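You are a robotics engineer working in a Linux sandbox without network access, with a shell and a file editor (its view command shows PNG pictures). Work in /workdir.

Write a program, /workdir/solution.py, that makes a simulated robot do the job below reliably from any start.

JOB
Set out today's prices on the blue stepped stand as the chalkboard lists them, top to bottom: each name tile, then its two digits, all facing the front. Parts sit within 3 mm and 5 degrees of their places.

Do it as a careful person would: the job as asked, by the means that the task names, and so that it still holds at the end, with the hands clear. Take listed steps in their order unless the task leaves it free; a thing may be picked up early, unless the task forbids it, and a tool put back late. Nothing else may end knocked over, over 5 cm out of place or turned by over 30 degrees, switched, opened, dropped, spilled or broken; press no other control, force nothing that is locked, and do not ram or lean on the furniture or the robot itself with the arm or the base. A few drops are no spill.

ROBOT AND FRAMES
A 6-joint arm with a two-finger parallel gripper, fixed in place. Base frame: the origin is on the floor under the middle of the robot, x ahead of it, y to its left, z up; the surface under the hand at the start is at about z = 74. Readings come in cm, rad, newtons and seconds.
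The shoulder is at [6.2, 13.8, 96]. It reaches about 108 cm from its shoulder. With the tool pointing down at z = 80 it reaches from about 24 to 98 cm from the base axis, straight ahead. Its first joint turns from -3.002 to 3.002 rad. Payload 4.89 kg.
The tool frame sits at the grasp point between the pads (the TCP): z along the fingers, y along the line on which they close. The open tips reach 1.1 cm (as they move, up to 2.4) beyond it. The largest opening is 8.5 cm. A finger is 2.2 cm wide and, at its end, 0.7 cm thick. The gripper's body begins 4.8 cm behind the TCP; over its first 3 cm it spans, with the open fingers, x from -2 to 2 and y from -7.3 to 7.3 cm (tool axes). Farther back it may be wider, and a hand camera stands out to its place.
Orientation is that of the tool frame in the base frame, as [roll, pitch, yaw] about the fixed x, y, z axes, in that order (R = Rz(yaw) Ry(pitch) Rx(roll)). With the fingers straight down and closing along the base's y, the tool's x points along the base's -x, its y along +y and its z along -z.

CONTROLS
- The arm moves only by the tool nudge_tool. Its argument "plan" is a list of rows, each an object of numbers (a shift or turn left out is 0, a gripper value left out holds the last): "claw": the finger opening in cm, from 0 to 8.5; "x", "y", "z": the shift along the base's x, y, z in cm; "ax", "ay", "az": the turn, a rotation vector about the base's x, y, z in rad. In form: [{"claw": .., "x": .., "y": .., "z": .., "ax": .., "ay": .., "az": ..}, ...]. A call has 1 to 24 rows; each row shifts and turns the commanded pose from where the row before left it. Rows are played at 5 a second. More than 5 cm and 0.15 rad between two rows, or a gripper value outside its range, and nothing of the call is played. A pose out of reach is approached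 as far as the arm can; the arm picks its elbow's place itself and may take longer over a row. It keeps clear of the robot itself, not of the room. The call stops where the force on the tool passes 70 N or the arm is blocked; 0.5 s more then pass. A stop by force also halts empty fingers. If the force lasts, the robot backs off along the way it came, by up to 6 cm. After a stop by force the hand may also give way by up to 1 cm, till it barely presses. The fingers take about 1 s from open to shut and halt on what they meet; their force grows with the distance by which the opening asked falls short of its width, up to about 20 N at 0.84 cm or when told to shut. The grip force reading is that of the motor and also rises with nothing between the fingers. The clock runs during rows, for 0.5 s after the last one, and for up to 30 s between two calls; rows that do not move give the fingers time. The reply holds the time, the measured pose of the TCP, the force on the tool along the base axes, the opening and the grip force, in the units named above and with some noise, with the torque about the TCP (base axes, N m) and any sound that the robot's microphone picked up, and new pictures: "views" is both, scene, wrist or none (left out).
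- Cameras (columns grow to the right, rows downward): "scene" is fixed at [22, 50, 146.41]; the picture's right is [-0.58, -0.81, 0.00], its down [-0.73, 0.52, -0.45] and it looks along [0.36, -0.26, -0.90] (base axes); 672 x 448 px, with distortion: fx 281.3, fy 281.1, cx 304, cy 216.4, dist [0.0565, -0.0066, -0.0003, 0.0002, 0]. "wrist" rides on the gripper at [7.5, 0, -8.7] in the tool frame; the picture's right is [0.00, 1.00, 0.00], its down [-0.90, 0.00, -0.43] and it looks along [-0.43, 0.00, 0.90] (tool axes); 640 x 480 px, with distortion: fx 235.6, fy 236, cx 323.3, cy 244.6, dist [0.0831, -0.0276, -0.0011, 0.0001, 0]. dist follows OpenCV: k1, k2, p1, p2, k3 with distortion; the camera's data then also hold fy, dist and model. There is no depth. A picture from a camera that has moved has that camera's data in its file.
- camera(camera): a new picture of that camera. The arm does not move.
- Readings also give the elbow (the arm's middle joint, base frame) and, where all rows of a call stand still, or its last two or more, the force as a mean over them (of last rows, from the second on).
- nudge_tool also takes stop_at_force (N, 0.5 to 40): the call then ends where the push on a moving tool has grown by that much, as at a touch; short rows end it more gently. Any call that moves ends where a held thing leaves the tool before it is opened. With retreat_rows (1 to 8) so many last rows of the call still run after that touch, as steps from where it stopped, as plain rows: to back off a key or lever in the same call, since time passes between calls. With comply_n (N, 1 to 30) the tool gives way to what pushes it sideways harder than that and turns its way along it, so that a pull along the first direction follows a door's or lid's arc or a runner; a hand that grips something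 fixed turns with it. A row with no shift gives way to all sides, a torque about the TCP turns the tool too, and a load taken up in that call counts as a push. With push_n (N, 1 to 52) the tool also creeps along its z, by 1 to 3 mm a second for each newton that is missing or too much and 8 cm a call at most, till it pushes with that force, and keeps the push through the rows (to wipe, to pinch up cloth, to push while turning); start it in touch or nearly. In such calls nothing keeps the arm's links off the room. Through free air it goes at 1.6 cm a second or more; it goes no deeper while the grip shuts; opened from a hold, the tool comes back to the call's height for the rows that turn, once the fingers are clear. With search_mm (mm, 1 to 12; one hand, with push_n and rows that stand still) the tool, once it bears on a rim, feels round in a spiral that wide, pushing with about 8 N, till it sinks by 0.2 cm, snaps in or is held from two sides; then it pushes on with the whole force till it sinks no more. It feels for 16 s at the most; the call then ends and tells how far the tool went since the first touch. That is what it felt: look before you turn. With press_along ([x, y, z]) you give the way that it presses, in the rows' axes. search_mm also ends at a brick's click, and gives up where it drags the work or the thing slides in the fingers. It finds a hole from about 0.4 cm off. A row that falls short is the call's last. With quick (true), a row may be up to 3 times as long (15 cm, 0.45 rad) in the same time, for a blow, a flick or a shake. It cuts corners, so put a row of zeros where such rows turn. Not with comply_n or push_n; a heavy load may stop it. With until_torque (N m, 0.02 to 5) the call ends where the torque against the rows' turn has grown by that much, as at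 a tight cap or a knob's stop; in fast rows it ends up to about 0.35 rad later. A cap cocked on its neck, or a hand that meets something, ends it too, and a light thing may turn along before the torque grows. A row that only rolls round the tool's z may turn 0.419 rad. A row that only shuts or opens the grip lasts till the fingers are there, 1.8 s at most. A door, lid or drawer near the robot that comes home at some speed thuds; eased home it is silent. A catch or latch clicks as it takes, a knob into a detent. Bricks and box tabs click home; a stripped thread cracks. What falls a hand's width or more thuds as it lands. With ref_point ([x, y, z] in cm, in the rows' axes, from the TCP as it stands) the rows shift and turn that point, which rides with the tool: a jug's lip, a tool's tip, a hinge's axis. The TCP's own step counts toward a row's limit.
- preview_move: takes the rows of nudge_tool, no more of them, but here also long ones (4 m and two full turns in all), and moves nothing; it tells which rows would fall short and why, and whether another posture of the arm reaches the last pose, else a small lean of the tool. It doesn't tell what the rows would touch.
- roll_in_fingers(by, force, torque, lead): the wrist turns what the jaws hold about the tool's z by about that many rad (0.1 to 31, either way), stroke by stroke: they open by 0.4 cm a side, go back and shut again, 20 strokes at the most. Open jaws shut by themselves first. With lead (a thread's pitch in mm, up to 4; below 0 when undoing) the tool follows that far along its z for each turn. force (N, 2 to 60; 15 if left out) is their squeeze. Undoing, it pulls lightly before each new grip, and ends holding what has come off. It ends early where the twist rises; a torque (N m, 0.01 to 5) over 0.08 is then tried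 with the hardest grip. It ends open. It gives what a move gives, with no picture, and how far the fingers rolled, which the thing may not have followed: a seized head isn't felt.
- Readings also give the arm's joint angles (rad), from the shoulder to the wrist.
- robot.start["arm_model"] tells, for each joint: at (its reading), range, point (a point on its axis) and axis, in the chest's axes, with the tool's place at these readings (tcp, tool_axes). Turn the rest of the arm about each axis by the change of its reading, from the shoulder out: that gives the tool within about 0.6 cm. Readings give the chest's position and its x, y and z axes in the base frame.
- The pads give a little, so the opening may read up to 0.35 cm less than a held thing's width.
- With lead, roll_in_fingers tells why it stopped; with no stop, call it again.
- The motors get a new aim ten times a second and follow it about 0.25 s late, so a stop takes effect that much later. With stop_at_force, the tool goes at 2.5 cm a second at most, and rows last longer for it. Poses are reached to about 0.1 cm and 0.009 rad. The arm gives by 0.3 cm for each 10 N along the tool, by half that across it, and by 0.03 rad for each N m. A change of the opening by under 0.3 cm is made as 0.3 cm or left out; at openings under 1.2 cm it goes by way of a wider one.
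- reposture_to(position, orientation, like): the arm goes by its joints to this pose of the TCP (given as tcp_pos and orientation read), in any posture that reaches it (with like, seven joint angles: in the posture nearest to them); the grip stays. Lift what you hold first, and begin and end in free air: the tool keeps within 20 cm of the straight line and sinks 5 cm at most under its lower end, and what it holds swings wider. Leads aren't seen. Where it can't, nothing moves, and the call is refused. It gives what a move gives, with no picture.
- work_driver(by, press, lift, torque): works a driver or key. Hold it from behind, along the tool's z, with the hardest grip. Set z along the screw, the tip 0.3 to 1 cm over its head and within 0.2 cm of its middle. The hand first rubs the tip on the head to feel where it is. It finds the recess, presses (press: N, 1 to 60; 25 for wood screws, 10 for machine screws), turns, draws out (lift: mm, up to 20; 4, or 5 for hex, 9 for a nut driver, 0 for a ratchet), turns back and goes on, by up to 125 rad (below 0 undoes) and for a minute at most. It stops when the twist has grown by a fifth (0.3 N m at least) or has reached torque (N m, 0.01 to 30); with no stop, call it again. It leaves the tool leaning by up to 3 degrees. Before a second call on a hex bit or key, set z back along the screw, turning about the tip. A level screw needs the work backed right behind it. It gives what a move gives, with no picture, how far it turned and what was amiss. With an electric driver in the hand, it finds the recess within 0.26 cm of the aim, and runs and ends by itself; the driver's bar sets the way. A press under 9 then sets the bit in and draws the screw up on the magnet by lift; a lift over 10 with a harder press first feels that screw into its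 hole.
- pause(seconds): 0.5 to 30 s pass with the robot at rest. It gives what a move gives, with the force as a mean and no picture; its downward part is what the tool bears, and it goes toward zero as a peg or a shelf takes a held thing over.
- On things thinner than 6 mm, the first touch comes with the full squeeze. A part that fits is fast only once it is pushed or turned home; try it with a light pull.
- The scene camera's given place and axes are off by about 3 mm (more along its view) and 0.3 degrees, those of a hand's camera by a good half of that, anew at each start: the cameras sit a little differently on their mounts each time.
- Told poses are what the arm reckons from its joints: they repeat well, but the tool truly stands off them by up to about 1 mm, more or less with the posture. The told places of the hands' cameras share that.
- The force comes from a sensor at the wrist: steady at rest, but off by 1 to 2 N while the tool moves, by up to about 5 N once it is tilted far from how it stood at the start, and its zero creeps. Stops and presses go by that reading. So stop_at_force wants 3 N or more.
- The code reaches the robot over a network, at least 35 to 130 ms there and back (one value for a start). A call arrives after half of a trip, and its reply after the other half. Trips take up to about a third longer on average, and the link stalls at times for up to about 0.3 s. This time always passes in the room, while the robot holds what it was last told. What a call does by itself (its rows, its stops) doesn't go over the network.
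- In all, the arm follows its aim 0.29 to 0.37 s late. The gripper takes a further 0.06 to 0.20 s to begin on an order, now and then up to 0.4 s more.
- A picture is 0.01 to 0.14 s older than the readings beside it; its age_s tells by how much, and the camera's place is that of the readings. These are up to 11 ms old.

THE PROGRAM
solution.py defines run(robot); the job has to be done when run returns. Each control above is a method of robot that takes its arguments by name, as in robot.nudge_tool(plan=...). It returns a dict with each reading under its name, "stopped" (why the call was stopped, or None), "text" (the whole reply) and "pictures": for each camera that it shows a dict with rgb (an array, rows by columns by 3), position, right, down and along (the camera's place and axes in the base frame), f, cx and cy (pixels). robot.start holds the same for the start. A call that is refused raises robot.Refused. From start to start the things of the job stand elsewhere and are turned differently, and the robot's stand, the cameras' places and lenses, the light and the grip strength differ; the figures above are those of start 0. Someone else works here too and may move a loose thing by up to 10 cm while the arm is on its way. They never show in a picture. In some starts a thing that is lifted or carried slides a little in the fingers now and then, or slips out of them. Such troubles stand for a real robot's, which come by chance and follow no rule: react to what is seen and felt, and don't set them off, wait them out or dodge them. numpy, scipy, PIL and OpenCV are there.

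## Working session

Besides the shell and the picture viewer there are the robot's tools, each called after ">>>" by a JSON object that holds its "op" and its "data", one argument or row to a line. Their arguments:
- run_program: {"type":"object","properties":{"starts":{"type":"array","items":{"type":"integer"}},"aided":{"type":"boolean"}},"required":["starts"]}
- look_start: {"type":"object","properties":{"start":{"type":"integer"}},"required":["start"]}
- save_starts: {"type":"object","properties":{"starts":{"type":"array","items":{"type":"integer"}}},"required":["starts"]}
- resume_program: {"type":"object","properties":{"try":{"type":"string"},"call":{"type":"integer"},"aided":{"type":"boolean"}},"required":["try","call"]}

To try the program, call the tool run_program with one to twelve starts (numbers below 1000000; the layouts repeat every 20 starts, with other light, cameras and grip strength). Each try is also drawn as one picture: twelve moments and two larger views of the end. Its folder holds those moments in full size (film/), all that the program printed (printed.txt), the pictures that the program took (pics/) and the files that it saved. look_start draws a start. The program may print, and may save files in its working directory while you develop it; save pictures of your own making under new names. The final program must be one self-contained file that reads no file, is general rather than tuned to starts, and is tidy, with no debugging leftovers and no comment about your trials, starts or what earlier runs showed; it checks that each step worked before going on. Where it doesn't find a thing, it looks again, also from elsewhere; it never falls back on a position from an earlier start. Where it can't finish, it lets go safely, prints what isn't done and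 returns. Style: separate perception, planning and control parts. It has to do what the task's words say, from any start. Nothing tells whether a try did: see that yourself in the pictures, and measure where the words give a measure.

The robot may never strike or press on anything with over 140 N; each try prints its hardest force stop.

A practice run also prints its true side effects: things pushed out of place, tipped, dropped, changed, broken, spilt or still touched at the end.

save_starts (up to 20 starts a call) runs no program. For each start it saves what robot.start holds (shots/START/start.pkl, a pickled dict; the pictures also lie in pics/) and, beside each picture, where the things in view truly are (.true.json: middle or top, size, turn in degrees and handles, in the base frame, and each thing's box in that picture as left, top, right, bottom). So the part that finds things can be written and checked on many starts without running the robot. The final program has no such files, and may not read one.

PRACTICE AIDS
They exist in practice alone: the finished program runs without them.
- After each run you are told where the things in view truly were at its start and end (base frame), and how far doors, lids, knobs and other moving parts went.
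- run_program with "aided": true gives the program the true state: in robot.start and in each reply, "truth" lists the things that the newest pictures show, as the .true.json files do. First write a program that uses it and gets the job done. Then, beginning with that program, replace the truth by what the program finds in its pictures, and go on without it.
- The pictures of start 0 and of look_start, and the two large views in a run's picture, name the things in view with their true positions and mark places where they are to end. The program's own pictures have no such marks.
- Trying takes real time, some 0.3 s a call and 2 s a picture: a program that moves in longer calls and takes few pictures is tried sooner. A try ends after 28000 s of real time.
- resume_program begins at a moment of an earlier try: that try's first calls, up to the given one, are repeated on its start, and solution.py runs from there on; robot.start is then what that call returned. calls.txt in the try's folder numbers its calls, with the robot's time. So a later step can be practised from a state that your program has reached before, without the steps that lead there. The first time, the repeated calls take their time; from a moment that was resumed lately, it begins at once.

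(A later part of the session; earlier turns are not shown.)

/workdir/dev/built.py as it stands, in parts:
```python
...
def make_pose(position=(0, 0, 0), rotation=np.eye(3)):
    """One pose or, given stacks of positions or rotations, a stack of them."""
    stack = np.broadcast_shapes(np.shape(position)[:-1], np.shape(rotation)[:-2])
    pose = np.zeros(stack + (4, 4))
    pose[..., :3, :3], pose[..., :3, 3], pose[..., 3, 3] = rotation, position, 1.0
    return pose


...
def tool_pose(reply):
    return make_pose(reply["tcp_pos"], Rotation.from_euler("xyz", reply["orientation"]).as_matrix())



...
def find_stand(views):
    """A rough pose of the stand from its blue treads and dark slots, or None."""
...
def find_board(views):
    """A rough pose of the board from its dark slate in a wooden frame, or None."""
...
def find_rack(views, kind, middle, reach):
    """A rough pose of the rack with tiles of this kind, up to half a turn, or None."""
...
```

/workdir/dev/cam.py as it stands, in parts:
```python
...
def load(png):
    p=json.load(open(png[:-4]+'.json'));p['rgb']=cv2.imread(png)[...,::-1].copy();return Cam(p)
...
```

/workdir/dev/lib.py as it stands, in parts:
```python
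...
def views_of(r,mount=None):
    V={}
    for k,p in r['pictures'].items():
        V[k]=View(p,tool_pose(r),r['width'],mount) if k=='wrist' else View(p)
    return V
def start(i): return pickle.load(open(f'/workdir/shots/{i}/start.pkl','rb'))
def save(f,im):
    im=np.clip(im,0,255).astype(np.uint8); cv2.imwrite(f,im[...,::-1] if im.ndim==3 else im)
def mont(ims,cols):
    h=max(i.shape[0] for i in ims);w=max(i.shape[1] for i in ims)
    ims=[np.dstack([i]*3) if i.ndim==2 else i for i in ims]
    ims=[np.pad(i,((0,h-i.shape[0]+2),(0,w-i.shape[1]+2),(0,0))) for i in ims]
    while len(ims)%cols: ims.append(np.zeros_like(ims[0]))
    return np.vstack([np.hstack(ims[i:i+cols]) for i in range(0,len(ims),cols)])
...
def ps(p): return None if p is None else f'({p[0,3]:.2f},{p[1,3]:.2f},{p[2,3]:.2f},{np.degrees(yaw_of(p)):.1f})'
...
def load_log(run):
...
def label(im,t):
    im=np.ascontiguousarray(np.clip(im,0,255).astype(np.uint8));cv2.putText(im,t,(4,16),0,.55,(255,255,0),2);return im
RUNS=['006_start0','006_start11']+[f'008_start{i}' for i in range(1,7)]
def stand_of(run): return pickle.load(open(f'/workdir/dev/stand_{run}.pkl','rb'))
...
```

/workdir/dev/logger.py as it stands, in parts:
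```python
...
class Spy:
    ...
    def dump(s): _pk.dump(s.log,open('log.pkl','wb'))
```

```bash
cd /workdir && cat src/60_arm.py src/70_ctl.py dev/lib.py dev/logger.py dev/aided.py
```

```text
# =============================================================================================
# Planning: reach and paths
# =============================================================================================

FINGERS_DOWN = np.diag([-1.0, 1.0, -1.0])


def hand_rotation(heading, tilt=0.0, lean=0.0):
    """Fingers down, camera looking toward `heading`; `tilt` raises its gaze, `lean` rolls it."""
    return Rotation.from_euler("ZYX", [heading, -tilt, lean]).as_matrix() @ FINGERS_DOWN


def hand_angles(pose):
    heading, pitch, lean = Rotation.from_matrix(pose[:3, :3] @ FINGERS_DOWN).as_euler("ZYX")
    return np.array([heading, -pitch, lean])


def view_pose(target, heading, elevation, distance, lift=np.radians(17)):
    """Tool pose whose camera sees `target` from this side, `lift` clear of the fingers' side."""
    gaze = turn("z", heading) @ (np.cos(elevation), 0, -np.sin(elevation))
    rotation = hand_rotation(heading, np.pi / 2 - elevation + lift - CAMERA_PITCH)
    return make_pose(np.asarray(target) - distance * gaze - rotation @ CAMERA_IN_TOOL, rotation)


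class Kinematics:
    """The arm's joints, to tell which poses it reaches in its present kind of posture."""

    def __init__(self, start):
        model = start["arm_model"]
        chest = make_pose(start["chest position"], np.array(start["chest axes"]).T)
        ranges = np.array(model["range"])
        live = ranges[:, 1] > ranges[:, 0]
        self.low, self.high = ranges[live].T
        self.rest = np.array(model["at"])[live]
        self.points = carry(chest, np.array(model["point"])[live])
        self.axes = unit(np.array(model["axis"])[live] @ chest[:3, :3].T)
        self.rest_tool = tool_pose(start)
        self.base = self.points[0, :2]

    def bearing(self, position):
        """The first joint's angle, about, with the tool over this place."""
        def angle(place):
            way = place[:2] - self.base
            return np.arctan2(way[1], way[0]) - np.arcsin(13.0 / max(np.linalg.norm(way), 14.0))
        return self.rest[0] + angle(np.asarray(position)) - angle(self.rest_tool[:3, 3])

    def angles(self, pose):
        """hand_angles, with the heading counted so that the last joint stays in its range."""
        angles = hand_angles(pose)
        bearing = self.bearing(pose[:3, 3])
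        angles[0] = bearing + wrap(angles[0] - bearing)
        return angles

    def forward(self, joints):
        moved, points, axes = np.eye(4), [], []
        turns = Rotation.from_rotvec(self.axes * (joints - self.rest)[:, None]).as_matrix()
        for point, axis, rotation in zip(self.points, self.axes, turns):
            points.append(carry(moved, point))
            axes.append(moved[:3, :3] @ axis)
            moved = moved @ make_pose(point - rotation @ point, rotation)
        return moved @ self.rest_tool, np.array(points), np.array(axes)

    def solve(self, pose):
        """Joint angles for a pose, or None."""
        joints = self.rest.copy()
        joints[0] = self.bearing(pose[:3, 3])
        joints[-1] = joints[0] - self.angles(pose)[0]
        for _ in range(40):
            tool, points, axes = self.forward(joints)
            error = np.r_[(pose[:3, 3] - tool[:3, 3]) / 40,
                          Rotation.from_matrix(pose[:3, :3] @ tool[:3, :3].T).as_rotvec()]
            if np.abs(error).max() < 5e-4:
                return joints
            jacobian = np.c_[np.cross(axes, tool[:3, 3] - points) / 40, axes].T
            step = np.linalg.solve(jacobian.T @ jacobian + 1e-4 * np.eye(6), jacobian.T @ error)
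            joints = np.clip(joints + step * min(1.0, 0.4 / np.abs(step).max()),
                             self.low, self.high)
        return None

    def reaches(self, pose):
        joints = self.solve(pose)
        if joints is None:
            return False
        room = np.minimum(joints - self.low, self.high - joints)
        return bool(room.min() > 0.1 and abs(np.sin(joints[4])) > 0.3)

    def between(self, first, last, stride=4.6, swing=0.13):
        """Poses from just after `first` up to `last`, evenly spaced."""
        start, end = self.angles(first), self.angles(last)
        count = int(max(1, np.ceil(apart(first, last) / stride),
                        np.ceil(np.abs(end - start).sum() / swing)))
        return [make_pose(first[:3, 3] + share * (last[:3, 3] - first[:3, 3]),
                          hand_rotation(*(start + share * (end - start))))
                for share in np.arange(1, count + 1) / count]


# =============================================================================================
# Control: the arm
# =============================================================================================

class Arm:
    """Moves the tool to poses and keeps track of the pose last commanded."""

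    def __init__(self, robot):
        self.robot = robot
        self.kinematics = Kinematics(robot.start)
        self.reply = robot.start
        self.aim = tool_pose(robot.start)
        self.mount = np.zeros(6)

    @property
    def pose(self):
        return tool_pose(self.reply)

    @property
    def opening(self):
        return self.reply["width"]

    def play(self, rows, **options):
        self.reply = self.robot.nudge_tool(plan=rows, **options)
        if self.reply["stopped"] or apart(self.aim, self.pose) > 0.6:
            self.aim = self.pose
            return False
        return True

    def follow(self, waypoints, opening=None, stride=4.6, **options):
        """Go through the waypoints. False where the move ended early."""
        poses = [self.aim]
        for waypoint in waypoints:
            poses += self.kinematics.between(poses[-1], waypoint, stride)
        for first in range(0, len(poses) - 1, 24):
            piece = poses[first:first + 25]
            rows = []
            for before, after in zip(piece, piece[1:]):
                spin = Rotation.from_matrix(after[:3, :3] @ before[:3, :3].T).as_rotvec()
                values = np.r_[after[:3, 3] - before[:3, 3], spin]
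                rows.append(dict(zip(("x", "y", "z", "ax", "ay", "az"), values.tolist())))
            if opening is not None:
                rows[0]["claw"] = float(opening)
            self.aim = piece[-1]
            if not self.play(rows, **options):
                return False
        return True

    def set_fingers(self, opening):
        self.play([{"claw": float(opening)}])
        return self.opening

    def look(self):
        """A wrist picture, taken at rest."""
        self.play([{"z": 0.0}], views="wrist")
        return self.wrist_view()

    def wrist_view(self):
        return View(self.reply["pictures"]["wrist"], self.pose, self.opening, self.mount)

import glob,pickle,json,time,sys,os
_src=''.join(open(f).read() for f in sorted(glob.glob('/workdir/src/*.py')))
open('/workdir/dev/built.py','w').write(_src)
sys.path.insert(0,'/workdir/dev')
from built import *
import built
def views_of(r,mount=None):
    V={}
    for k,p in r['pictures'].items():
        V[k]=View(p,tool_pose(r),r['width'],mount) if k=='wrist' else View(p)
    return V
def start(i): return pickle.load(open(f'/workdir/shots/{i}/start.pkl','rb'))
def save(f,im):
    im=np.clip(im,0,255).astype(np.uint8); cv2.imwrite(f,im[...,::-1] if im.ndim==3 else im)
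def mont(ims,cols):
    h=max(i.shape[0] for i in ims);w=max(i.shape[1] for i in ims)
    ims=[np.dstack([i]*3) if i.ndim==2 else i for i in ims]
    ims=[np.pad(i,((0,h-i.shape[0]+2),(0,w-i.shape[1]+2),(0,0))) for i in ims]
    while len(ims)%cols: ims.append(np.zeros_like(ims[0]))
    return np.vstack([np.hstack(ims[i:i+cols]) for i in range(0,len(ims),cols)])
def dots(im,px,col,r=1):
    for p in px.reshape(-1,2): cv2.circle(im,(int(round(p[0])),int(round(p[1]))),r,col,-1)
def ps(p): return None if p is None else f'({p[0,3]:.2f},{p[1,3]:.2f},{p[2,3]:.2f},{np.degrees(yaw_of(p)):.1f})'
np.set_printoptions(precision=3,suppress=True,linewidth=170)
def load_log(run):
    run=run if run.startswith('/') else '/workdir/runs/'+run
    L=pickle.load(open(run+'/log.pkl','rb'))
    files={c:sorted(glob.glob(f'{run}/pics/*_{c}.png')) for c in ('wrist','scene')}
    k={'wrist':0,'scene':0}
    for r in L:
        for c,p in r['pictures'].items():
            while True:
                f=files[c][k[c]];k[c]+=1
                if np.allclose(json.load(open(f[:-4]+'.json'))['position'],p['position'],atol=.02): break
            p['file']=f
    return L
def pics(L,pat=''):
    import re
    return [r for r in L if 'wrist' in r['pictures'] and re.search(pat,r['tag'])]
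def wv(r,mount=None,cam='wrist'):
    p=dict(r['pictures'][cam]);p['rgb']=cv2.imread(p['file'])[...,::-1]
    return View(p,tool_pose(r),r['width'],mount) if cam=='wrist' else View(p)
def label(im,t):
    im=np.ascontiguousarray(np.clip(im,0,255).astype(np.uint8));cv2.putText(im,t,(4,16),0,.55,(255,255,0),2);return im
RUNS=['006_start0','006_start11']+[f'008_start{i}' for i in range(1,7)]
def stand_of(run): return pickle.load(open(f'/workdir/dev/stand_{run}.pkl','rb'))
def tpose(t): return upright(*t['centre'],np.radians(t['yaw']))
def truth0(L):
    """first sighting of each tile in its rack"""
    T=[]
    for r in pics(L,'start|survey|stand|board|rack'):
        for t in r['truth']:
            if 'tile' in t['name'] and 'rack' not in t['name'] and not any(np.allclose(t['centre'],k['centre'],atol=.5) for k in T): T.append(t)
    return T
def rack_of(T,kind):
    T=[t for t in T if ('name' in t['name'])==(kind=='name')]
    c=np.mean([t['centre'] for t in T],0);y=np.radians(T[0]['yaw'])
    P=np.array([t['centre'] for t in T])-c
    loc=P@turn('z',y);ideal=np.c_[np.round(loc[:,0]/3.3)*3.3,np.round(loc[:,1]/7)*7]
    y+=np.arctan2((ideal[:,0]*loc[:,1]-ideal[:,1]*loc[:,0]).sum(),(ideal*loc[:,:2]).sum())
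    return upright(c[0],c[1],74,y)
def kind_of(t): return 'name' if 'name' in t['name'] else 'digit'
def true_world(run):
    L=load_log(run);p,m=stand_of(run);T=truth0(L)
    w=World(stand=p,racks={k:rack_of(T,k) for k in('name','digit')})
    w.tiles=[Tile(kind_of(t),tpose(t),home=tpose(t)) for t in T]
    V=[wv(r,m) for r in pics(L,'survey|stand|rack')]
    for t,q in zip(w.tiles,T): t.name=q['name'];t.paint=paint_colours(V[6:],t,w)
    w.backdrop=backdrop_colours(V,w)
    return L,w,m
def draw_box(im,v,pose,half,col=(0,255,255),k=1,off=(0,0)):
    px=(v.project(carry(pose,BOX_CORNERS*half))+.5-off)*k-.5
    for a,b in BOX_EDGES: cv2.line(im,tuple(np.round(px[a]*16).astype(int).tolist()),tuple(np.round(px[b]*16).astype(int).tolist()),col,1,cv2.LINE_AA,4)
def crop(v,place,r=70,k=2,im=None):
    c=np.round(v.project(place)).astype(int)-r
    im=v.image if im is None else im
    if im.ndim==2: im=np.dstack([im]*3)
    out=cv2.warpAffine(np.clip(im,0,255).astype(np.uint8),np.array([[1.,0,-c[0]],[0,1,-c[1]]]),(2*r,2*r))
    return cv2.resize(out,None,fx=k,fy=k,interpolation=cv2.INTER_CUBIC),c
NAMES=['tomato','eight','five','cassava','four','two','lime','seven','zero','onion','five','eight','orange','three','five']
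def sync(w,r,last={}):
    """bring the model's upright tiles to the truth of this reply"""
    T=[t for t in r['truth'] if 'tile' in t['name'] and 'rack' not in t['name']]
    free=[]
    for q in T:
        same=[t for t in w.tiles if t.name==q['name'] and t.pose is not None and np.linalg.norm(t.pose[:3,3]-q['centre'])<.6]
        if not same: free.append(q)
    return free

import pickle as _pk
class Spy:
    """development only: records every reply"""
    def __init__(s,robot): s.r=robot; s.start=robot.start; s.Refused=robot.Refused; s.log=[]; s.tag='start'; s.keep(robot.start,{})
    def keep(s,r,kw):
        q={k:v for k,v in r.items() if k!='pictures'}
        q['pictures']={k:{a:b for a,b in p.items() if a!='rgb'} for k,p in r.get('pictures',{}).items()}
        q['tag']=s.tag; q['kw']=kw; s.log.append(q); return r
    def nudge_tool(s,**kw): return s.keep(s.r.nudge_tool(**kw),kw)
    def camera(s,**kw): return s.keep(s.r.camera(**kw),kw)
    def pause(s,**kw): return s.keep(s.r.pause(**kw),kw)
    def preview_move(s,**kw): return s.r.preview_move(**kw)
    def dump(s): _pk.dump(s.log,open('log.pkl','wb'))

NAMES=['tomato','eight','five','cassava','four','two','lime','seven','zero','onion','five','eight','orange','three','five']
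def run(robot):
    import contextlib
    robot=Spy(robot)
    with open('out.txt','w') as o, contextlib.redirect_stdout(o):
        try: job(robot)
        finally: robot.dump()
def job(robot):
    arm=Arm(robot);K=arm.kinematics
    known=[]
    def tpose(t): return upright(*t['centre'],np.radians(t['yaw']))
    def note():
        for t in arm.reply.get('truth',[]):
            same=[k for k in known if k['name']==t['name']]
            k=min(same,key=lambda k:np.linalg.norm(np.subtract(k['centre'],t['centre'])),default=None)
            d=np.inf if k is None else np.linalg.norm(np.subtract(k['centre'],t['centre']))
            if d>.25 and t['centre'][2]<78 or k is None:
                if k is not None and len(same)>={'number five tile':3,'number eight tile':2}.get(t['name'],1):
                    print('MOVED',robot.tag,arm.reply['clock'],k['name'],k['centre'],k['yaw'],'->',t['centre'],t['yaw'],t['tilt']); k.update(t)
                else: known.append(dict(t))
    def look(tag):
        robot.tag=tag; v=arm.look(); note(); return v
    def go(ps,**kw):
        ok=arm.follow(ps,**kw)
        if not ok and not kw.get('stop_at_force'): print('STOP',robot.tag,arm.reply['clock'],arm.reply['stopped'],arm.reply['tcp_pos'],arm.opening)
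        return ok
    note()
    stand=find_stand([View(robot.start['pictures']['scene']),arm.wrist_view()])
    mid=carry(stand,(6.2,8.8,4.4));az=np.arctan2(mid[1],mid[0]);yaw=yaw_of(stand)
    V=[]
    for d in (.45,0,-.45):
        go([make_pose(turn('z',az+d)@(54,0,112),hand_rotation(az+d,.5 if d==0 else .3))]);V.append(look('survey'))
    s,board=find_board(V);f=fit_board(V,board);board=f.pose;print('board',s,f.count,board[:3,3],np.degrees(yaw_of(board)))
    S=[]
    for p in (view_pose(mid,yaw+np.pi/2,1.2,22),view_pose(mid,yaw,1.3,22),view_pose(mid,yaw+np.pi,1.3,22)):
        go([p]);S.append(look('stand'))
    f=fit_stand(S,stand,(9,6,4),(1,1,.5,0,0,.05));f.pose[2,3]=77.28;f=fit_stand(S,f.pose,(6,4,2.5,2),(1,1,0,0,0,.05),np.zeros(6))
    stand=f.pose;arm.mount=f.mount;print('stand',stand[:3,3],np.degrees(yaw_of(stand)),f.mount,f.count)
    go([make_pose(arm.aim[:3,3]*(1,1,0)+(0,0,102),arm.aim[:3,:3])])
    go([view_pose(board[:3,3],yaw_of(board)+np.pi/2+.25,.55,42)]);look('board')
    for key in ('number','name'):
        T=[k for k in known if key in k['name'] and 'rack' not in k['name']]
        c=np.mean([k['centre'] for k in T],0);y=np.radians(T[0]['yaw'])
        for p in (view_pose(c,y+np.pi/2,.9,30),view_pose(c,y+np.pi/2,1.4,27)):
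            if not K.reaches(p): print('no reach',key);continue
            hi=lambda q:raised(q,max(0,100-q[2,3]))
            go([hi(arm.aim),hi(p),p]);look('rack '+key)
    def up(p,z): return raised(p,z-p[2,3])
    def highest(p):
        for z in (100,97,94,91,88.5):
            if K.reaches(up(p,z)): return up(p,z)
        return up(p,88.5)
    def inner(p):
        q=up(p,100)
        while not K.reaches(q) and np.linalg.norm(q[:2,3])>60: q[:2,3]*=.98
        return q
    go([inner(arm.aim)])
    for n,name in enumerate(NAMES):
        step,col=4-n//3,n%3
        def grasp():
            t=min([k for k in known if name in k['name'] and not k.get('used')],key=lambda k:np.hypot(*k['centre'][:2]))
            for side in (1,-1):
                G=make_pose((0,0,3.2),np.diag([side,-side,-1.]))
                if K.reaches(tpose(t)@G): break
            else: print('unreachable',t)
            return t,side,G,tpose(t)@G
        robot.tag=f'{n} approach'
        t,side,G,g=grasp()
        go([inner(g),highest(g),raised(g,6)],opening=3.4);look(f'{n} hover')
        for k in range(3):
            t,side,G,g2=grasp()
            if apart(g,g2)<.3: break
            g=g2;go([highest(arm.aim),highest(g),raised(g,6)]);look(f'{n} hover')
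        robot.tag=f'{n} descend'
        if not go([g2],stride=1.5,stop_at_force=10): print('BLOCKED',n,arm.reply['tcp_pos'],arm.reply['stopped'])
        w=arm.set_fingers(0);t['used']=1
        if not 1.2<w<1.6: print('BAD GRIP',n,w)
        def held(tag):
            look(f'{n} {tag}')
            L=[q for q in arm.reply['truth'] if q['name']==t['name']]
            if not L: print('  ',n,name,tag,'not in truth',arm.opening);return None
            q=min(L,key=lambda q:np.linalg.norm(q['centre']-arm.pose[:3,3]))
            rel=carry(np.linalg.inv(arm.pose),q['centre'])
            if np.linalg.norm(rel-(0,0,3.2))>.2 or q['tilt']>1: print('   SLIP',n,name,tag,rel.round(2),q,arm.opening)
            return rel
        seat=seated_pose(stand,step,col)@G
        front=up(shifted(stand,(SLOTS[col][1],-8,0))@G,88.5)
        robot.tag=f'{n} carry';t0=arm.reply['clock']
        def lost(stage):
            p=arm.pose[:3,3].copy()
            arm.set_fingers(8.5);go([highest(arm.aim)]);a=np.arctan2(p[1],p[0])
            go([view_pose((p[0],p[1],77),a,1.25,28)]);look(f'{n} lost')
            L=[q for q in arm.reply['truth'] if q['name']==t['name'] and (q['tilt']>1 or abs(q['centre'][2]-77.4)>.1 and q['centre'][2]<78.2)] or [q for q in arm.reply['truth'] if q['name']==t['name']]
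            print('   DROP',n,name,stage,'dt',round(arm.reply['clock']-t0,1),'tcp in stand',carry(np.linalg.inv(stand),p).round(1),'from pick',(p-g2[:3,3]).round(1),[(q['centre'],carry(np.linalg.inv(stand),q['centre']).round(1).tolist(),q['yaw'],q['tilt']) for q in L])
            if L:
                c=min(L,key=lambda q:np.linalg.norm(q['centre']-p))['centre']
                for h in (-1.2,1.2):
                    v=view_pose(c,a+h,1.15,24)
                    if K.reaches(v): go([v]);look(f'{n} lost')
            go([inner(arm.aim)])
        go([up(g2,88.5),front,raised(seat,5)])
        if arm.opening<1: lost('carry');continue
        rel=held('over')
        if arm.opening<1: lost('over');continue
        if rel is None: rel=np.array([0,0,3.2])
        seat=shifted(seat,(-rel[0] if abs(rel[0])>.2 else 0,0,3.2-rel[2] if abs(rel[2]-3.2)>.2 else 0))
        go([raised(seat,2.4)],stride=1.);held('low')
        for off in ((0,0),(.1,0),(-.1,0),(0,.12),(0,-.12),(0,0)):
            if arm.opening<1: break
            s=shifted(seat,(*off,0))
            if off!=(0,0): go([raised(arm.aim,1),raised(s,2.4)])
            robot.tag=f'{n} insert';go([raised(s,-.2)],stride=.5,stop_at_force=6)
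            if arm.pose[2,3]-seat[2,3]<.3: break
            print('   SHORT',n,name,off,round(arm.pose[2,3]-seat[2,3],2));look(f'{n} short')
        if arm.opening<1: lost('insert');continue
        arm.set_fingers(2.2);go([raised(arm.aim,5)]);look(f'{n} placed');go([up(arm.aim,100)])
    go([view_pose(mid,yaw+np.pi/2,.8,32)],opening=8.5);look('end')
    for q in arm.reply['truth']:
        if q['tilt']>1: print(q['name'],carry(np.linalg.inv(stand),q['centre']).round(1),q['yaw'],q['tilt'],end=' | ')
```

View /workdir/start0/pics/000_scene.png

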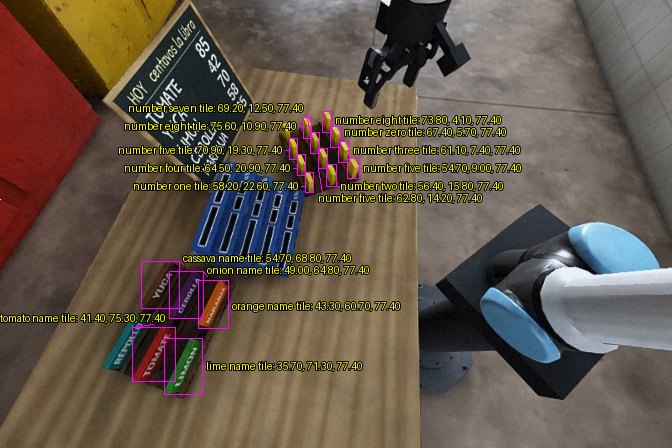

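```bash
cd /workdir && ls shots | tr '\n' ' '; ls runs | tr '\n' ' '; ls dev/*.pkl; cat > dev/t17.py <<'E'
from lib import *
for i in range(20):
    s=start(i)
    T=[];
    for c in ('scene','wrist'):
        f=glob.glob(f'/workdir/shots/{i}/pics/*{c}.true.json')[0]
        J=json.load(open(f))
        if i==0 and c=='scene': print(str(J)[:1500])
        J=J if isinstance(J,list) else J.get('things')
        for t in J:
            if not any(t['name']==k['name'] and np.allclose(t.get('centre',0),k.get('centre',0),atol=.5) for k in T): T.append(t)
    print(i,[(t['name'],t.get('centre'),t.get('yaw')) for t in T if 'tile' not in t['name'] or 'rack' in t['name']])
E
python dev/t17.py
```

```text
0 1 10 11 12 13 14 15 16 17 18 19 2 3 4 5 6 7 8 9 002_start13 003_start13 004_start13 005_start13 006_start0 006_start11 007_start0 008_start1 008_start2 008_start3 008_start4 008_start5 008_start6 dev/stand_006_start0.pkl
dev/stand_006_start11.pkl
dev/stand_008_start1.pkl
dev/stand_008_start2.pkl
dev/stand_008_start3.pkl
dev/stand_008_start4.pkl
dev/stand_008_start5.pkl
dev/stand_008_start6.pkl
{'time_s': 0.0, 'things': [{'name': 'lime name tile', 'centre': [35.7, 71.3, 77.4], 'size': [10.0, 1.4, 5.6], 'yaw': -54.0, 'tilt': 0, 'foot_top_z': [74.6, 80.2], 'box': [164, 338, 202, 394]}, {'name': 'orange name tile', 'centre': [43.3, 60.7, 77.4], 'size': [10.0, 1.4, 5.6], 'yaw': -54.0, 'tilt': 0, 'foot_top_z': [74.6, 80.2], 'box': [198, 280, 228, 328]}, {'name': 'tomato name tile', 'centre': [41.4, 75.3, 77.4], 'size': [10.0, 1.4, 5.6], 'yaw': -54.0, 'tilt': 0, 'foot_top_z': [74.6, 80.2], 'box': [132, 327, 175, 381]}, {'name': 'onion name tile', 'centre': [49.0, 64.8, 77.4], 'size': [10.0, 1.4, 5.6], 'yaw': -54.0, 'tilt': 0, 'foot_top_z': [74.6, 80.2], 'box': [169, 271, 203, 318]}, {'name':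 'cassava name tile', 'centre': [54.7, 68.8, 77.4], 'size': [10.0, 1.4, 5.6], 'yaw': -54.0, 'tilt': 0, 'foot_top_z': [74.6, 80.2], 'box': [141, 261, 179, 308]}, {'name': 'number five tile', 'centre': [54.7, 9.0, 77.4], 'size': [3.6, 1.4, 5.6], 'yaw': -14.0, 'tilt': 0, 'foot_top_z': [74.6, 80.2], 'box': [347, 158, 359, 178]}, {'name': 'number three tile', 'centre': [61.1, 7.4, 77.4], 'size': [3.6, 1.4, 5.6], 'yaw': -14.0, 'tilt': 0, 'foot_top_z': [74.6, 80.2], 'box': [338, 141, 349, 162]}, {'name': 'number zero tile', 'centre': [67.4, 5.7, 77.4], 'size': [3.6, 1.4, 5.6], 'yaw': -14.0, 'tilt': 0, 'foot_top_z': [74.6, 80.2], 'box': [330, 126, 340, 147]}, {'name': 'number eight tile', 'centre': [73.8, 4.1, 77.4], 'size': [3.6, 1.4, 5.6], 'yaw': -14.0, 'tilt': 0, 'foot_top_z': [74.6, 80.2],
0 []
1 [('number tile rack', [54.1, -43.0, 74.8], -111.0)]
2 []
3 []
4 []
5 [('number tile rack', [57.4, -53.6, 74.8], -97.0)]
6 [('number tile rack', [56.6, -37.5, 74.8], -67.0)]
7 []
8 []
9 []
10 []
11 []
12 [('produce tile rack', [33.3, 58.3, 74.8], -35.0)]
13 []
14 []
15 []
16 [('produce tile rack', [32.8, 74.0, 74.8], -75.0)]
17 []
18 []
19 [('produce tile rack', [38.6, 75.1, 74.8], -62.0)]
```

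```bash
cd /workdir && cat > dev/t17.py <<'E'
from lib import *
ims=[];out={}
for i in range(20):
    s=start(i);V=list(views_of(s).values())
    st=find_stand(V)
    T=[];
    for c in ('scene','wrist'):
        f=glob.glob(f'/workdir/shots/{i}/pics/*{c}.true.json')[0]
        for t in json.load(open(f))['things']:
            if not any(t['name']==k['name'] and np.allclose(t.get('centre',0),k.get('centre',0),atol=.5) for k in T): T.append(t)
    b=find_board(V)
    R={k:find_rack(V,k,st[:2,3],60) for k in ('name','digit')}
    out[i]=dict(stand=st,board=b,racks=R,T=T)
    rel=lambda p: None if p is None else ps(np.linalg.inv(st)@p)
    print(i,'stand',ps(st),'board',rel(b),'name',round(R['name'][0],2),rel(R['name'][1]),'digit',round(R['digit'][0],2),rel(R['digit'][1]),len(T))
    ims.append(label(cv2.resize(V[0].image if V[0].tool is None else V[1].image,None,fx=.6,fy=.6,interpolation=cv2.INTER_AREA),str(i)))
pickle.dump(out,open('dev/layouts.pkl','wb'))
save('dev/m.png',mont(ims,4))
E
time python dev/t17.py
```

```text
0 stand (45.00,39.60,77.00,-43.0) board (35.61,29.04,12.85,-8.0) name 0.87 (-20.39,22.89,-3.00,-11.0) digit 0.92 (32.74,-4.68,-3.00,27.0) 16
1 stand (55.40,-8.60,77.00,-92.0) board (31.52,32.82,12.85,15.0) name 0.67 (-15.50,59.90,-3.00,-3.0) digit 0.82 (34.19,-0.51,-3.00,-20.0) 16
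2 stand (48.60,36.80,77.00,-43.0) board (29.64,29.07,12.85,3.0) name 0.85 (-21.71,14.63,-3.00,7.0) digit 0.89 (33.97,-0.87,-3.00,20.0) 16
3 stand (52.00,33.80,77.00,-46.0) board (46.22,28.35,12.85,0.0) name 0.8 (-20.83,3.99,-3.00,-1.0) digit 0.8 (39.29,-0.34,-3.00,-30.0) 15
4 stand (55.20,36.60,77.00,-45.0) board (39.81,32.88,12.85,-4.0) name 0.86 (-26.80,3.25,-3.00,-14.0) digit 0.87 (36.20,5.73,-3.00,-6.0) 15
5 stand (55.40,-15.20,77.00,-90.0) board (29.90,28.25,12.85,1.0) name 0.67 (-20.55,-1.25,-3.00,16.0) digit 0.93 (38.65,1.35,-3.00,-7.0) 16
6 stand (55.20,-3.40,77.00,-90.0) board (33.65,27.65,12.85,2.0) name 0.73 (-20.75,20.80,-3.00,31.0) digit 0.65 (33.90,1.55,-3.00,22.0) 16
7 stand (48.80,35.20,77.00,-45.0) board (36.13,27.86,12.85,4.0) name 0.7 (-23.55,59.54,-3.00,-53.0) digit 0.87 (37.44,2.58,-3.00,2.0) 16
8 stand (44.40,40.20,77.00,-45.0) board (38.64,32.70,12.85,5.0) name 0.91 (-24.64,8.24,-3.00,-32.0) digit 0.87 (37.97,1.70,-3.00,-1.0) 15
9 stand (44.80,46.40,77.00,-45.0) board (40.31,30.12,12.85,6.0) name 0.79 (7.50,59.68,-3.00,-77.0) digit 0.93 (37.90,0.49,-3.00,24.0) 16
10 stand (48.40,36.80,77.00,-46.0) board (37.92,33.51,12.85,6.0) name 0.84 (-25.10,20.14,-3.00,-24.0) digit 0.87 (37.31,1.92,-3.00,-19.0) 16
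11 stand (55.20,36.20,77.00,-44.0) board (39.54,32.69,12.85,1.0) name 0.84 (-21.14,0.37,-3.00,-14.0) digit 0.82 (37.58,5.57,-3.00,-28.0) 15
12 stand (49.40,43.00,77.00,-45.0) board None name 0.77 (-21.28,-0.49,-3.00,9.0) digit 0.87 (38.54,-7.21,-3.00,-22.0) 16
13 stand (55.20,-14.80,77.00,-90.0) board (30.50,34.85,12.85,1.0) name 0.73 (-24.35,57.55,-3.00,-61.0) digit 0.89 (37.10,7.70,-3.00,17.0) 16
14 stand (58.80,33.20,77.00,-45.0) board (38.43,28.81,12.85,0.0) name 0.83 (-21.32,4.07,-3.00,1.0) digit 0.85 (31.32,-0.99,-3.00,-8.0) 16
15 stand (55.20,37.20,77.00,-46.0) board (27.78,31.28,12.85,0.0) name 0.67 (-27.54,18.05,-3.00,9.0) digit 0.85 (38.73,1.24,-3.00,-12.0) 15
16 stand (40.80,43.60,77.00,-44.0) board (26.59,40.27,12.85,-121.0) name 0.79 (-27.12,16.56,-3.00,-32.0) digit 0.51 (33.09,9.92,-3.00,0.0) 16
17 stand (55.60,37.00,77.00,-45.0) board (30.90,30.62,12.85,-4.0) name 0.88 (-21.96,20.19,-3.00,8.0) digit 0.89 (35.64,-3.75,-3.00,-1.0) 16
18 stand (54.80,-19.20,77.00,-90.0) board (25.90,33.65,12.85,0.0) name 0.84 (-25.80,16.25,-3.00,-20.0) digit 0.85 (33.45,10.35,-3.00,18.0) 15
19 stand (48.20,50.80,77.00,-45.0) board None name 0.77 (-23.86,11.21,-3.00,-17.0) digit 0.65 (38.11,-4.67,-3.00,10.0) 16
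real	0m19.159s
user	0m17.826s
sys	0m0.873s
```

View /workdir/dev/m.png

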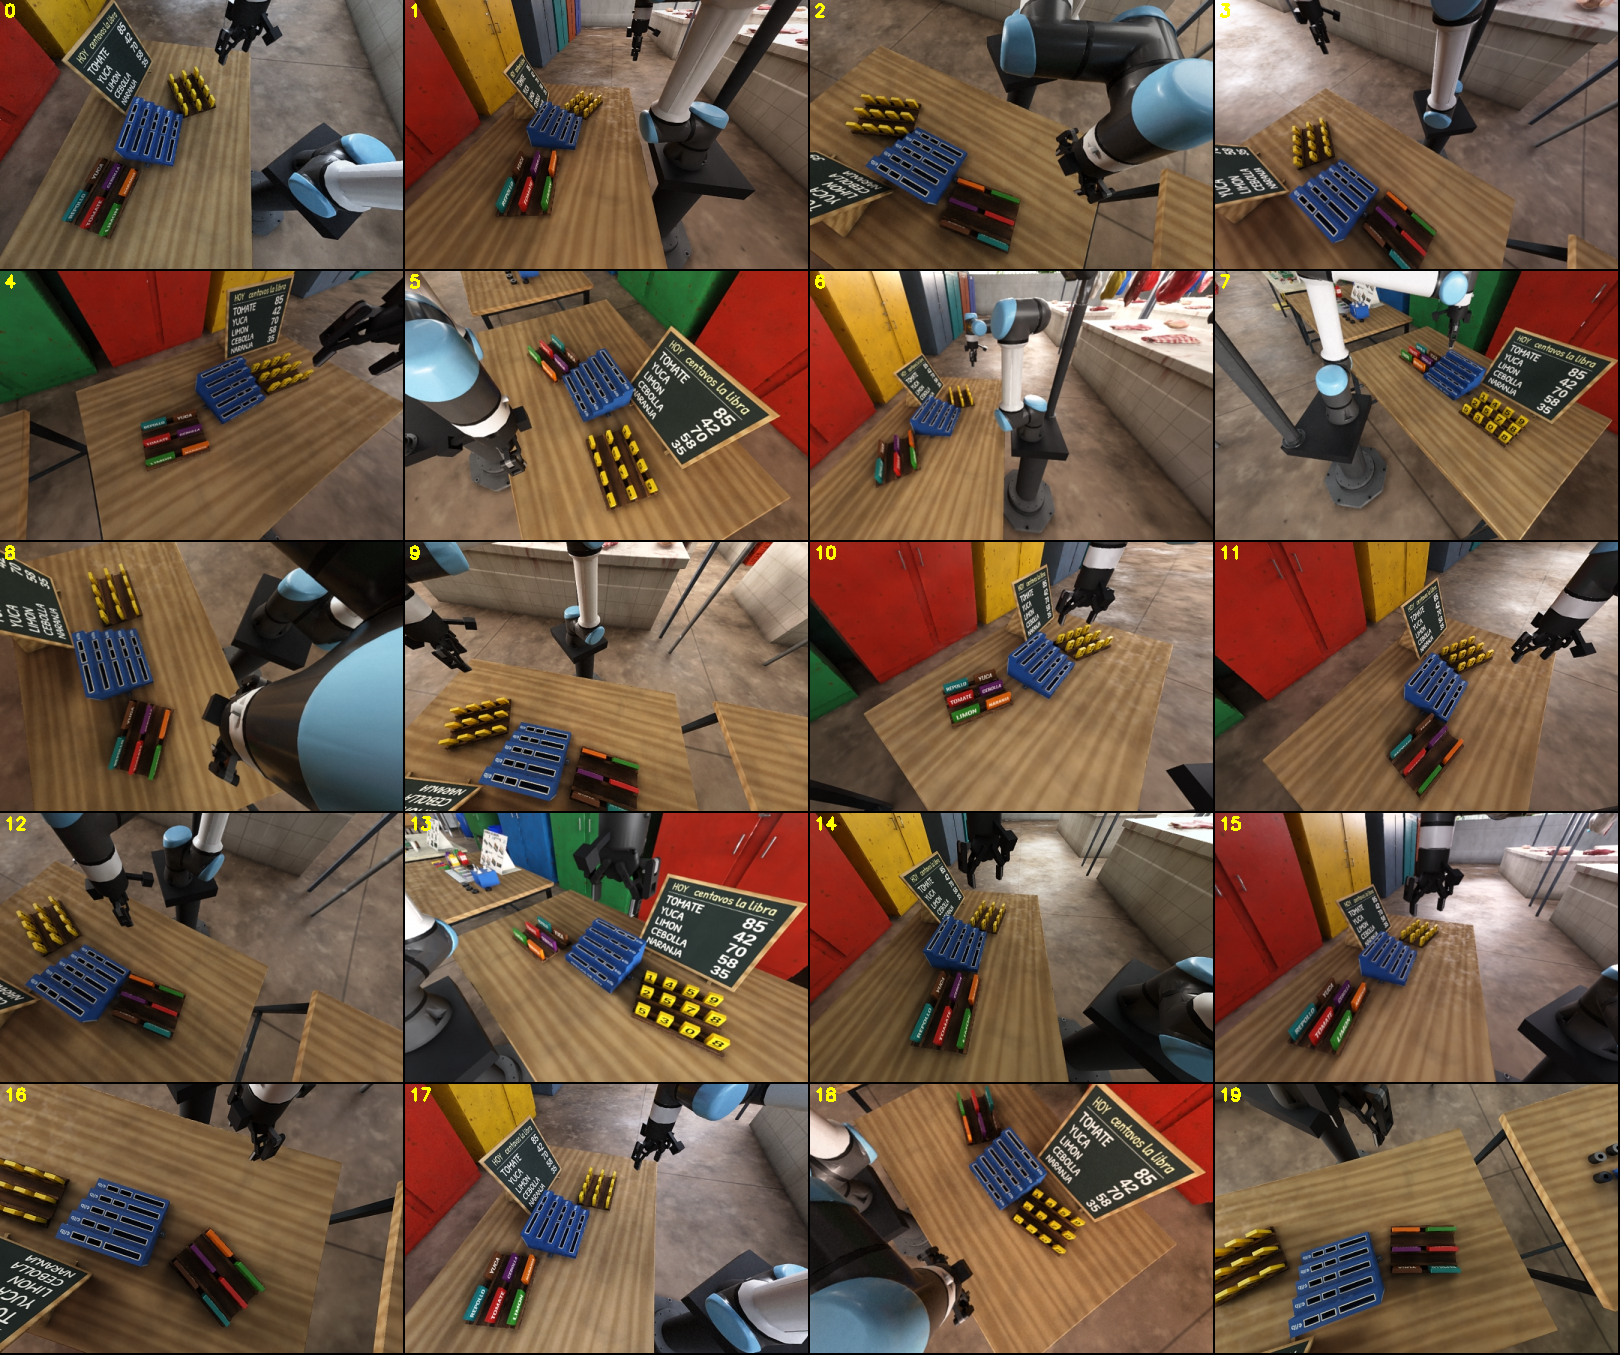

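```bash
cd /workdir && grep -hE "SHORT|DROP|SLIP|STOP|BLOCK|BAD" runs/008_start*/out.txt runs/006_start*/out.txt | cut -c1-170 | head -50; cat > dev/t18.py <<'E'
from lib import *
for run in RUNS[2:5]:
    L=load_log(run);st,_=stand_of(run);aim=tool_pose(L[0]);E={}
    for r in L[1:]:
        for row in r['kw']['plan']:
            aim=make_pose(aim[:3,3]+[row.get(k,0) for k in 'xyz'],Rotation.from_rotvec([row.get(k,0) for k in('ax','ay','az')]).as_matrix()@aim[:3,:3])
        p=tool_pose(r)
        if r['stopped']: aim=p;continue
        if r['pictures']: E.setdefault(r['tag'].split()[-1],[]).append(np.r_[(p[:3,3]-aim[:3,3])@st[:3,:3]*10,np.degrees(Rotation.from_matrix(p[:3,:3]@aim[:3,:3].T).as_rotvec()@st[:3,:3])])
    for k in('hover','over','low','placed'): e=np.array(E[k]);print(run,k,'mean',e.mean(0).round(2),'sd',e.std(0).round(2),'max',np.abs(e).max(0).round(2))
print([ (k,v) for k,v in L[5].items() if k not in('truth','kw','pictures')])
print(start(0)['arm_model']['range'])
E
python dev/t18.py
```

```text
   SLIP 2 five over [-0.16 -0.02  3.33] {'name': 'number five tile', 'centre': [72.5, -21.6, 92.1], 'size': [3.6, 1.4, 5.6], 'yaw': -91.0, 'tilt': 0, 'foot_top_z': [89.3,
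   SLIP 2 five low [-0.18 -0.    3.35] {'name': 'number five tile', 'centre': [72.5, -21.6, 89.5], 'size': [3.6, 1.4, 5.6], 'yaw': -91.0, 'tilt': 0, 'foot_top_z': [86.7, 
   SLIP 5 two over [-0.17  0.03  3.34] {'name': 'number two tile', 'centre': [68.1, -21.5, 89.9], 'size': [3.6, 1.4, 5.6], 'yaw': -90.0, 'tilt': 1, 'foot_top_z': [87.1, 9
   SLIP 5 two low [-0.17 -0.01  3.36] {'name': 'number two tile', 'centre': [68.1, -21.5, 87.3], 'size': [3.6, 1.4, 5.6], 'yaw': -90.0, 'tilt': 1, 'foot_top_z': [84.5, 90
   SLIP 7 seven low [-0.16 -0.05  3.33] {'name': 'number seven tile', 'centre': [63.8, -16.9, 85.1], 'size': [3.6, 1.4, 5.6], 'yaw': -91.0, 'tilt': 1, 'foot_top_z': [82.3
   SHORT 9 onion (0, 0) 1.19
   SHORT 12 orange (0, 0) 1.44
   SHORT 0 tomato (0, 0) 1.45
   SHORT 0 tomato (0.1, 0) 1.46
   SHORT 0 tomato (-0.1, 0) 1.42
   SHORT 0 tomato (0, 0.12) 1.46
   SHORT 0 tomato (0, -0.12) 1.44
   SHORT 0 tomato (0, 0) 1.44
   SHORT 1 eight (0, 0) 1.42
   SHORT 1 eight (0.1, 0) 1.41
   SHORT 1 eight (-0.1, 0) 1.42
   SHORT 1 eight (0, 0.12) 1.39
   SHORT 1 eight (0, -0.12) 1.41
   SHORT 1 eight (0, 0) 1.41
   SHORT 2 five (0, 0) 1.37
   SHORT 2 five (0.1, 0) 1.36
   SHORT 2 five (-0.1, 0) 1.37
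   SHORT 2 five (0, 0.12) 1.36
   SHORT 2 five (0, -0.12) 1.36
   SHORT 2 five (0, 0) 1.36
   SLIP 3 cassava over [-0.15 -0.01  3.14] {'name': 'cassava name tile', 'centre': [57.1, 46.4, 90.0], 'size': [10.0, 1.4, 5.6], 'yaw': -44.0, 'tilt': 4, 'foot_top_z': [8
   SLIP 3 cassava low [-0.2   0.    3.16] {'name': 'cassava name tile', 'centre': [57.1, 46.4, 87.4], 'size': [10.0, 1.4, 5.6], 'yaw': -44.0, 'tilt': 4, 'foot_top_z': [84
   SHORT 3 cassava (0, 0) 1.07
   SHORT 3 cassava (0.1, 0) 1.07
   SHORT 3 cassava (-0.1, 0) 1.04
   SHORT 3 cassava (0, 0.12) 1.74
   SHORT 3 cassava (0, -0.12) 1.01
   SHORT 3 cassava (0, 0) 1.02
STOP 4 carry 212.2 stopped in row 5: the held thing left the tool; the commanded pose is now the measured one [63.74, 21.49, 88.44] 0.0
   DROP 4 four carry dt 10.4 tcp in stand [22.2  0.2 11.2] from pick [-8.7  2.1  7.8] [([77.2, 25.2, 74.7], [29.1, 12.4, -2.6], -149.0, 90)]
   SHORT 5 two (0, 0) 1.31
   SHORT 5 two (0.1, 0) 1.29
   SHORT 5 two (-0.1, 0) 1.31
   SHORT 5 two (0, 0.12) 1.29
   SHORT 5 two (0, -0.12) 1.28
   SHORT 5 two (0, 0) 1.27
   SHORT 6 lime (0, 0) 1.34
   SHORT 6 lime (0.1, 0) 1.39
   SHORT 6 lime (-0.1, 0) 1.37
   SHORT 6 lime (0, 0.12) 1.35
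   SHORT 6 lime (0, -0.12) 1.33
   SHORT 6 lime (0, 0) 1.33
   SHORT 7 seven (0, 0) 1.38
   SHORT 7 seven (0.1, 0) 1.38
   SHORT 7 seven (-0.1, 0) 1.38
008_start1 hover mean [ 0.43 -0.3   0.67  0.06  0.01 -0.05] sd [0.85 0.43 0.47 0.15 0.12 0.16] max [1.6  0.9  1.2  0.3  0.23 0.33]
008_start1 over mean [ 0.51 -0.32  0.25  0.1  -0.   -0.06] sd [0.75 0.37 0.47 0.16 0.14 0.19] max [1.54 0.88 1.1  0.32 0.28 0.47]
008_start1 low mean [ 0.52 -0.3   0.4   0.11  0.   -0.06] sd [0.66 0.47 0.47 0.16 0.16 0.19] max [1.34 1.04 1.1  0.33 0.4  0.47]
008_start1 placed mean [ 0.42 -0.17  0.49  0.07  0.01 -0.05] sd [0.78 0.38 0.51 0.11 0.13 0.18] max [1.54 1.04 1.1  0.32 0.28 0.47]
008_start2 hover mean [ 0.04 -0.1  -0.22 -0.01 -0.02 -0.06] sd [0.47 0.54 0.3  0.21 0.19 0.19] max [0.71 0.92 0.9  0.5  0.44 0.32]
008_start2 over mean [-0.12 -0.22 -0.35  0.02  0.01 -0.06] sd [0.46 0.58 0.4  0.25 0.17 0.21] max [0.96 1.83 1.   0.49 0.29 0.37]
008_start2 low mean [ 0.09 -0.1  -0.37  0.02  0.02 -0.06] sd [0.47 0.54 0.46 0.25 0.16 0.21] max [0.96 1.2  1.4  0.49 0.29 0.37]
008_start2 placed mean [-0.01 -0.16 -0.13 -0.03 -0.03 -0.09] sd [0.2  0.24 0.38 0.22 0.18 0.33] max [0.57 0.49 0.8  0.53 0.4  0.52]
008_start3 hover mean [ 0.   -0.48  0.16 -0.01  0.01  0.01] sd [0.7  0.58 0.37 0.13 0.11 0.13] max [1.27 1.84 0.9  0.27 0.22 0.28]
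008_start3 over mean [-0.03 -0.3  -0.32 -0.06 -0.01  0.01] sd [0.73 0.45 0.34 0.1  0.13 0.15] max [1.27 1.28 0.9  0.21 0.23 0.29]
008_start3 low mean [-0.01 -0.2  -0.06 -0.04 -0.03  0.01] sd [0.75 0.47 0.26 0.14 0.12 0.15] max [1.27 0.93 0.5  0.32 0.23 0.29]
008_start3 placed mean [ 0.09 -0.11  0.03 -0.   -0.01  0.01] sd [0.56 0.32 0.17 0.12 0.07 0.12] max [0.99 0.64 0.4  0.32 0.12 0.29]
[('stopped', None), ('text', "clock: 10.0\ntcp_pos: [53.87, 3.51, 111.93]\norientation: [3.14, 0.303, -3.077]\nwrist_force: [-0.3, 0.4, 0.1]\nmoment: [-0.04, -0.02, 0.0]\nwidth: 8.52\ngrip_force: 0.1\njoint angles: [-0.262, -0.236, 0.0, 1.937, 1.99, 1.473, -0.312]\nelbow: [-3.41, 3.31, 137.31]\njoints allow a turn about the tool's z of: [3.316, -2.618]\nchest position: [0.0, 0.02, 96.0]\nchest axes: [[1.0, -0.0001, 0.0], [0.0001, 1.0, 0.0], [0.0, 0.0, 1.0]]"), ('clock', 10.0), ('tcp_pos', [53.87, 3.51, 111.93]), ('orientation', [3.14, 0.303, -3.077]), ('wrist_force', [-0.3, 0.4, 0.1]), ('moment', [-0.04, -0.02, 0.0]), ('width', 8.52), ('grip_force', 0.1), ('joint angles', [-0.262, -0.236, 0.0, 1.937, 1.99, 1.473, -0.312]), ('elbow', [-3.41, 3.31, 137.31]), ("joints allow a turn about the tool's z of", [3.316, -2.618]), ('chest position', [0.0, 0.02, 96.0]), ('chest axes', [[1.0, -0.0001, 0.0], [0.0001, 1.0, 0.0], [0.0, 0.0, 1.0]]), ('tag', 'survey')]
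[[-2.96706, 2.96706], [-1.65806, 1.95477], [0.0, 0.0], [0.03491, 2.86234], [-1.15192, 4.76475], [-2.96706, 2.96706], [-3.05433, 3.05433]]grep: runs/006_start*/out.txt: No such file or directory
```

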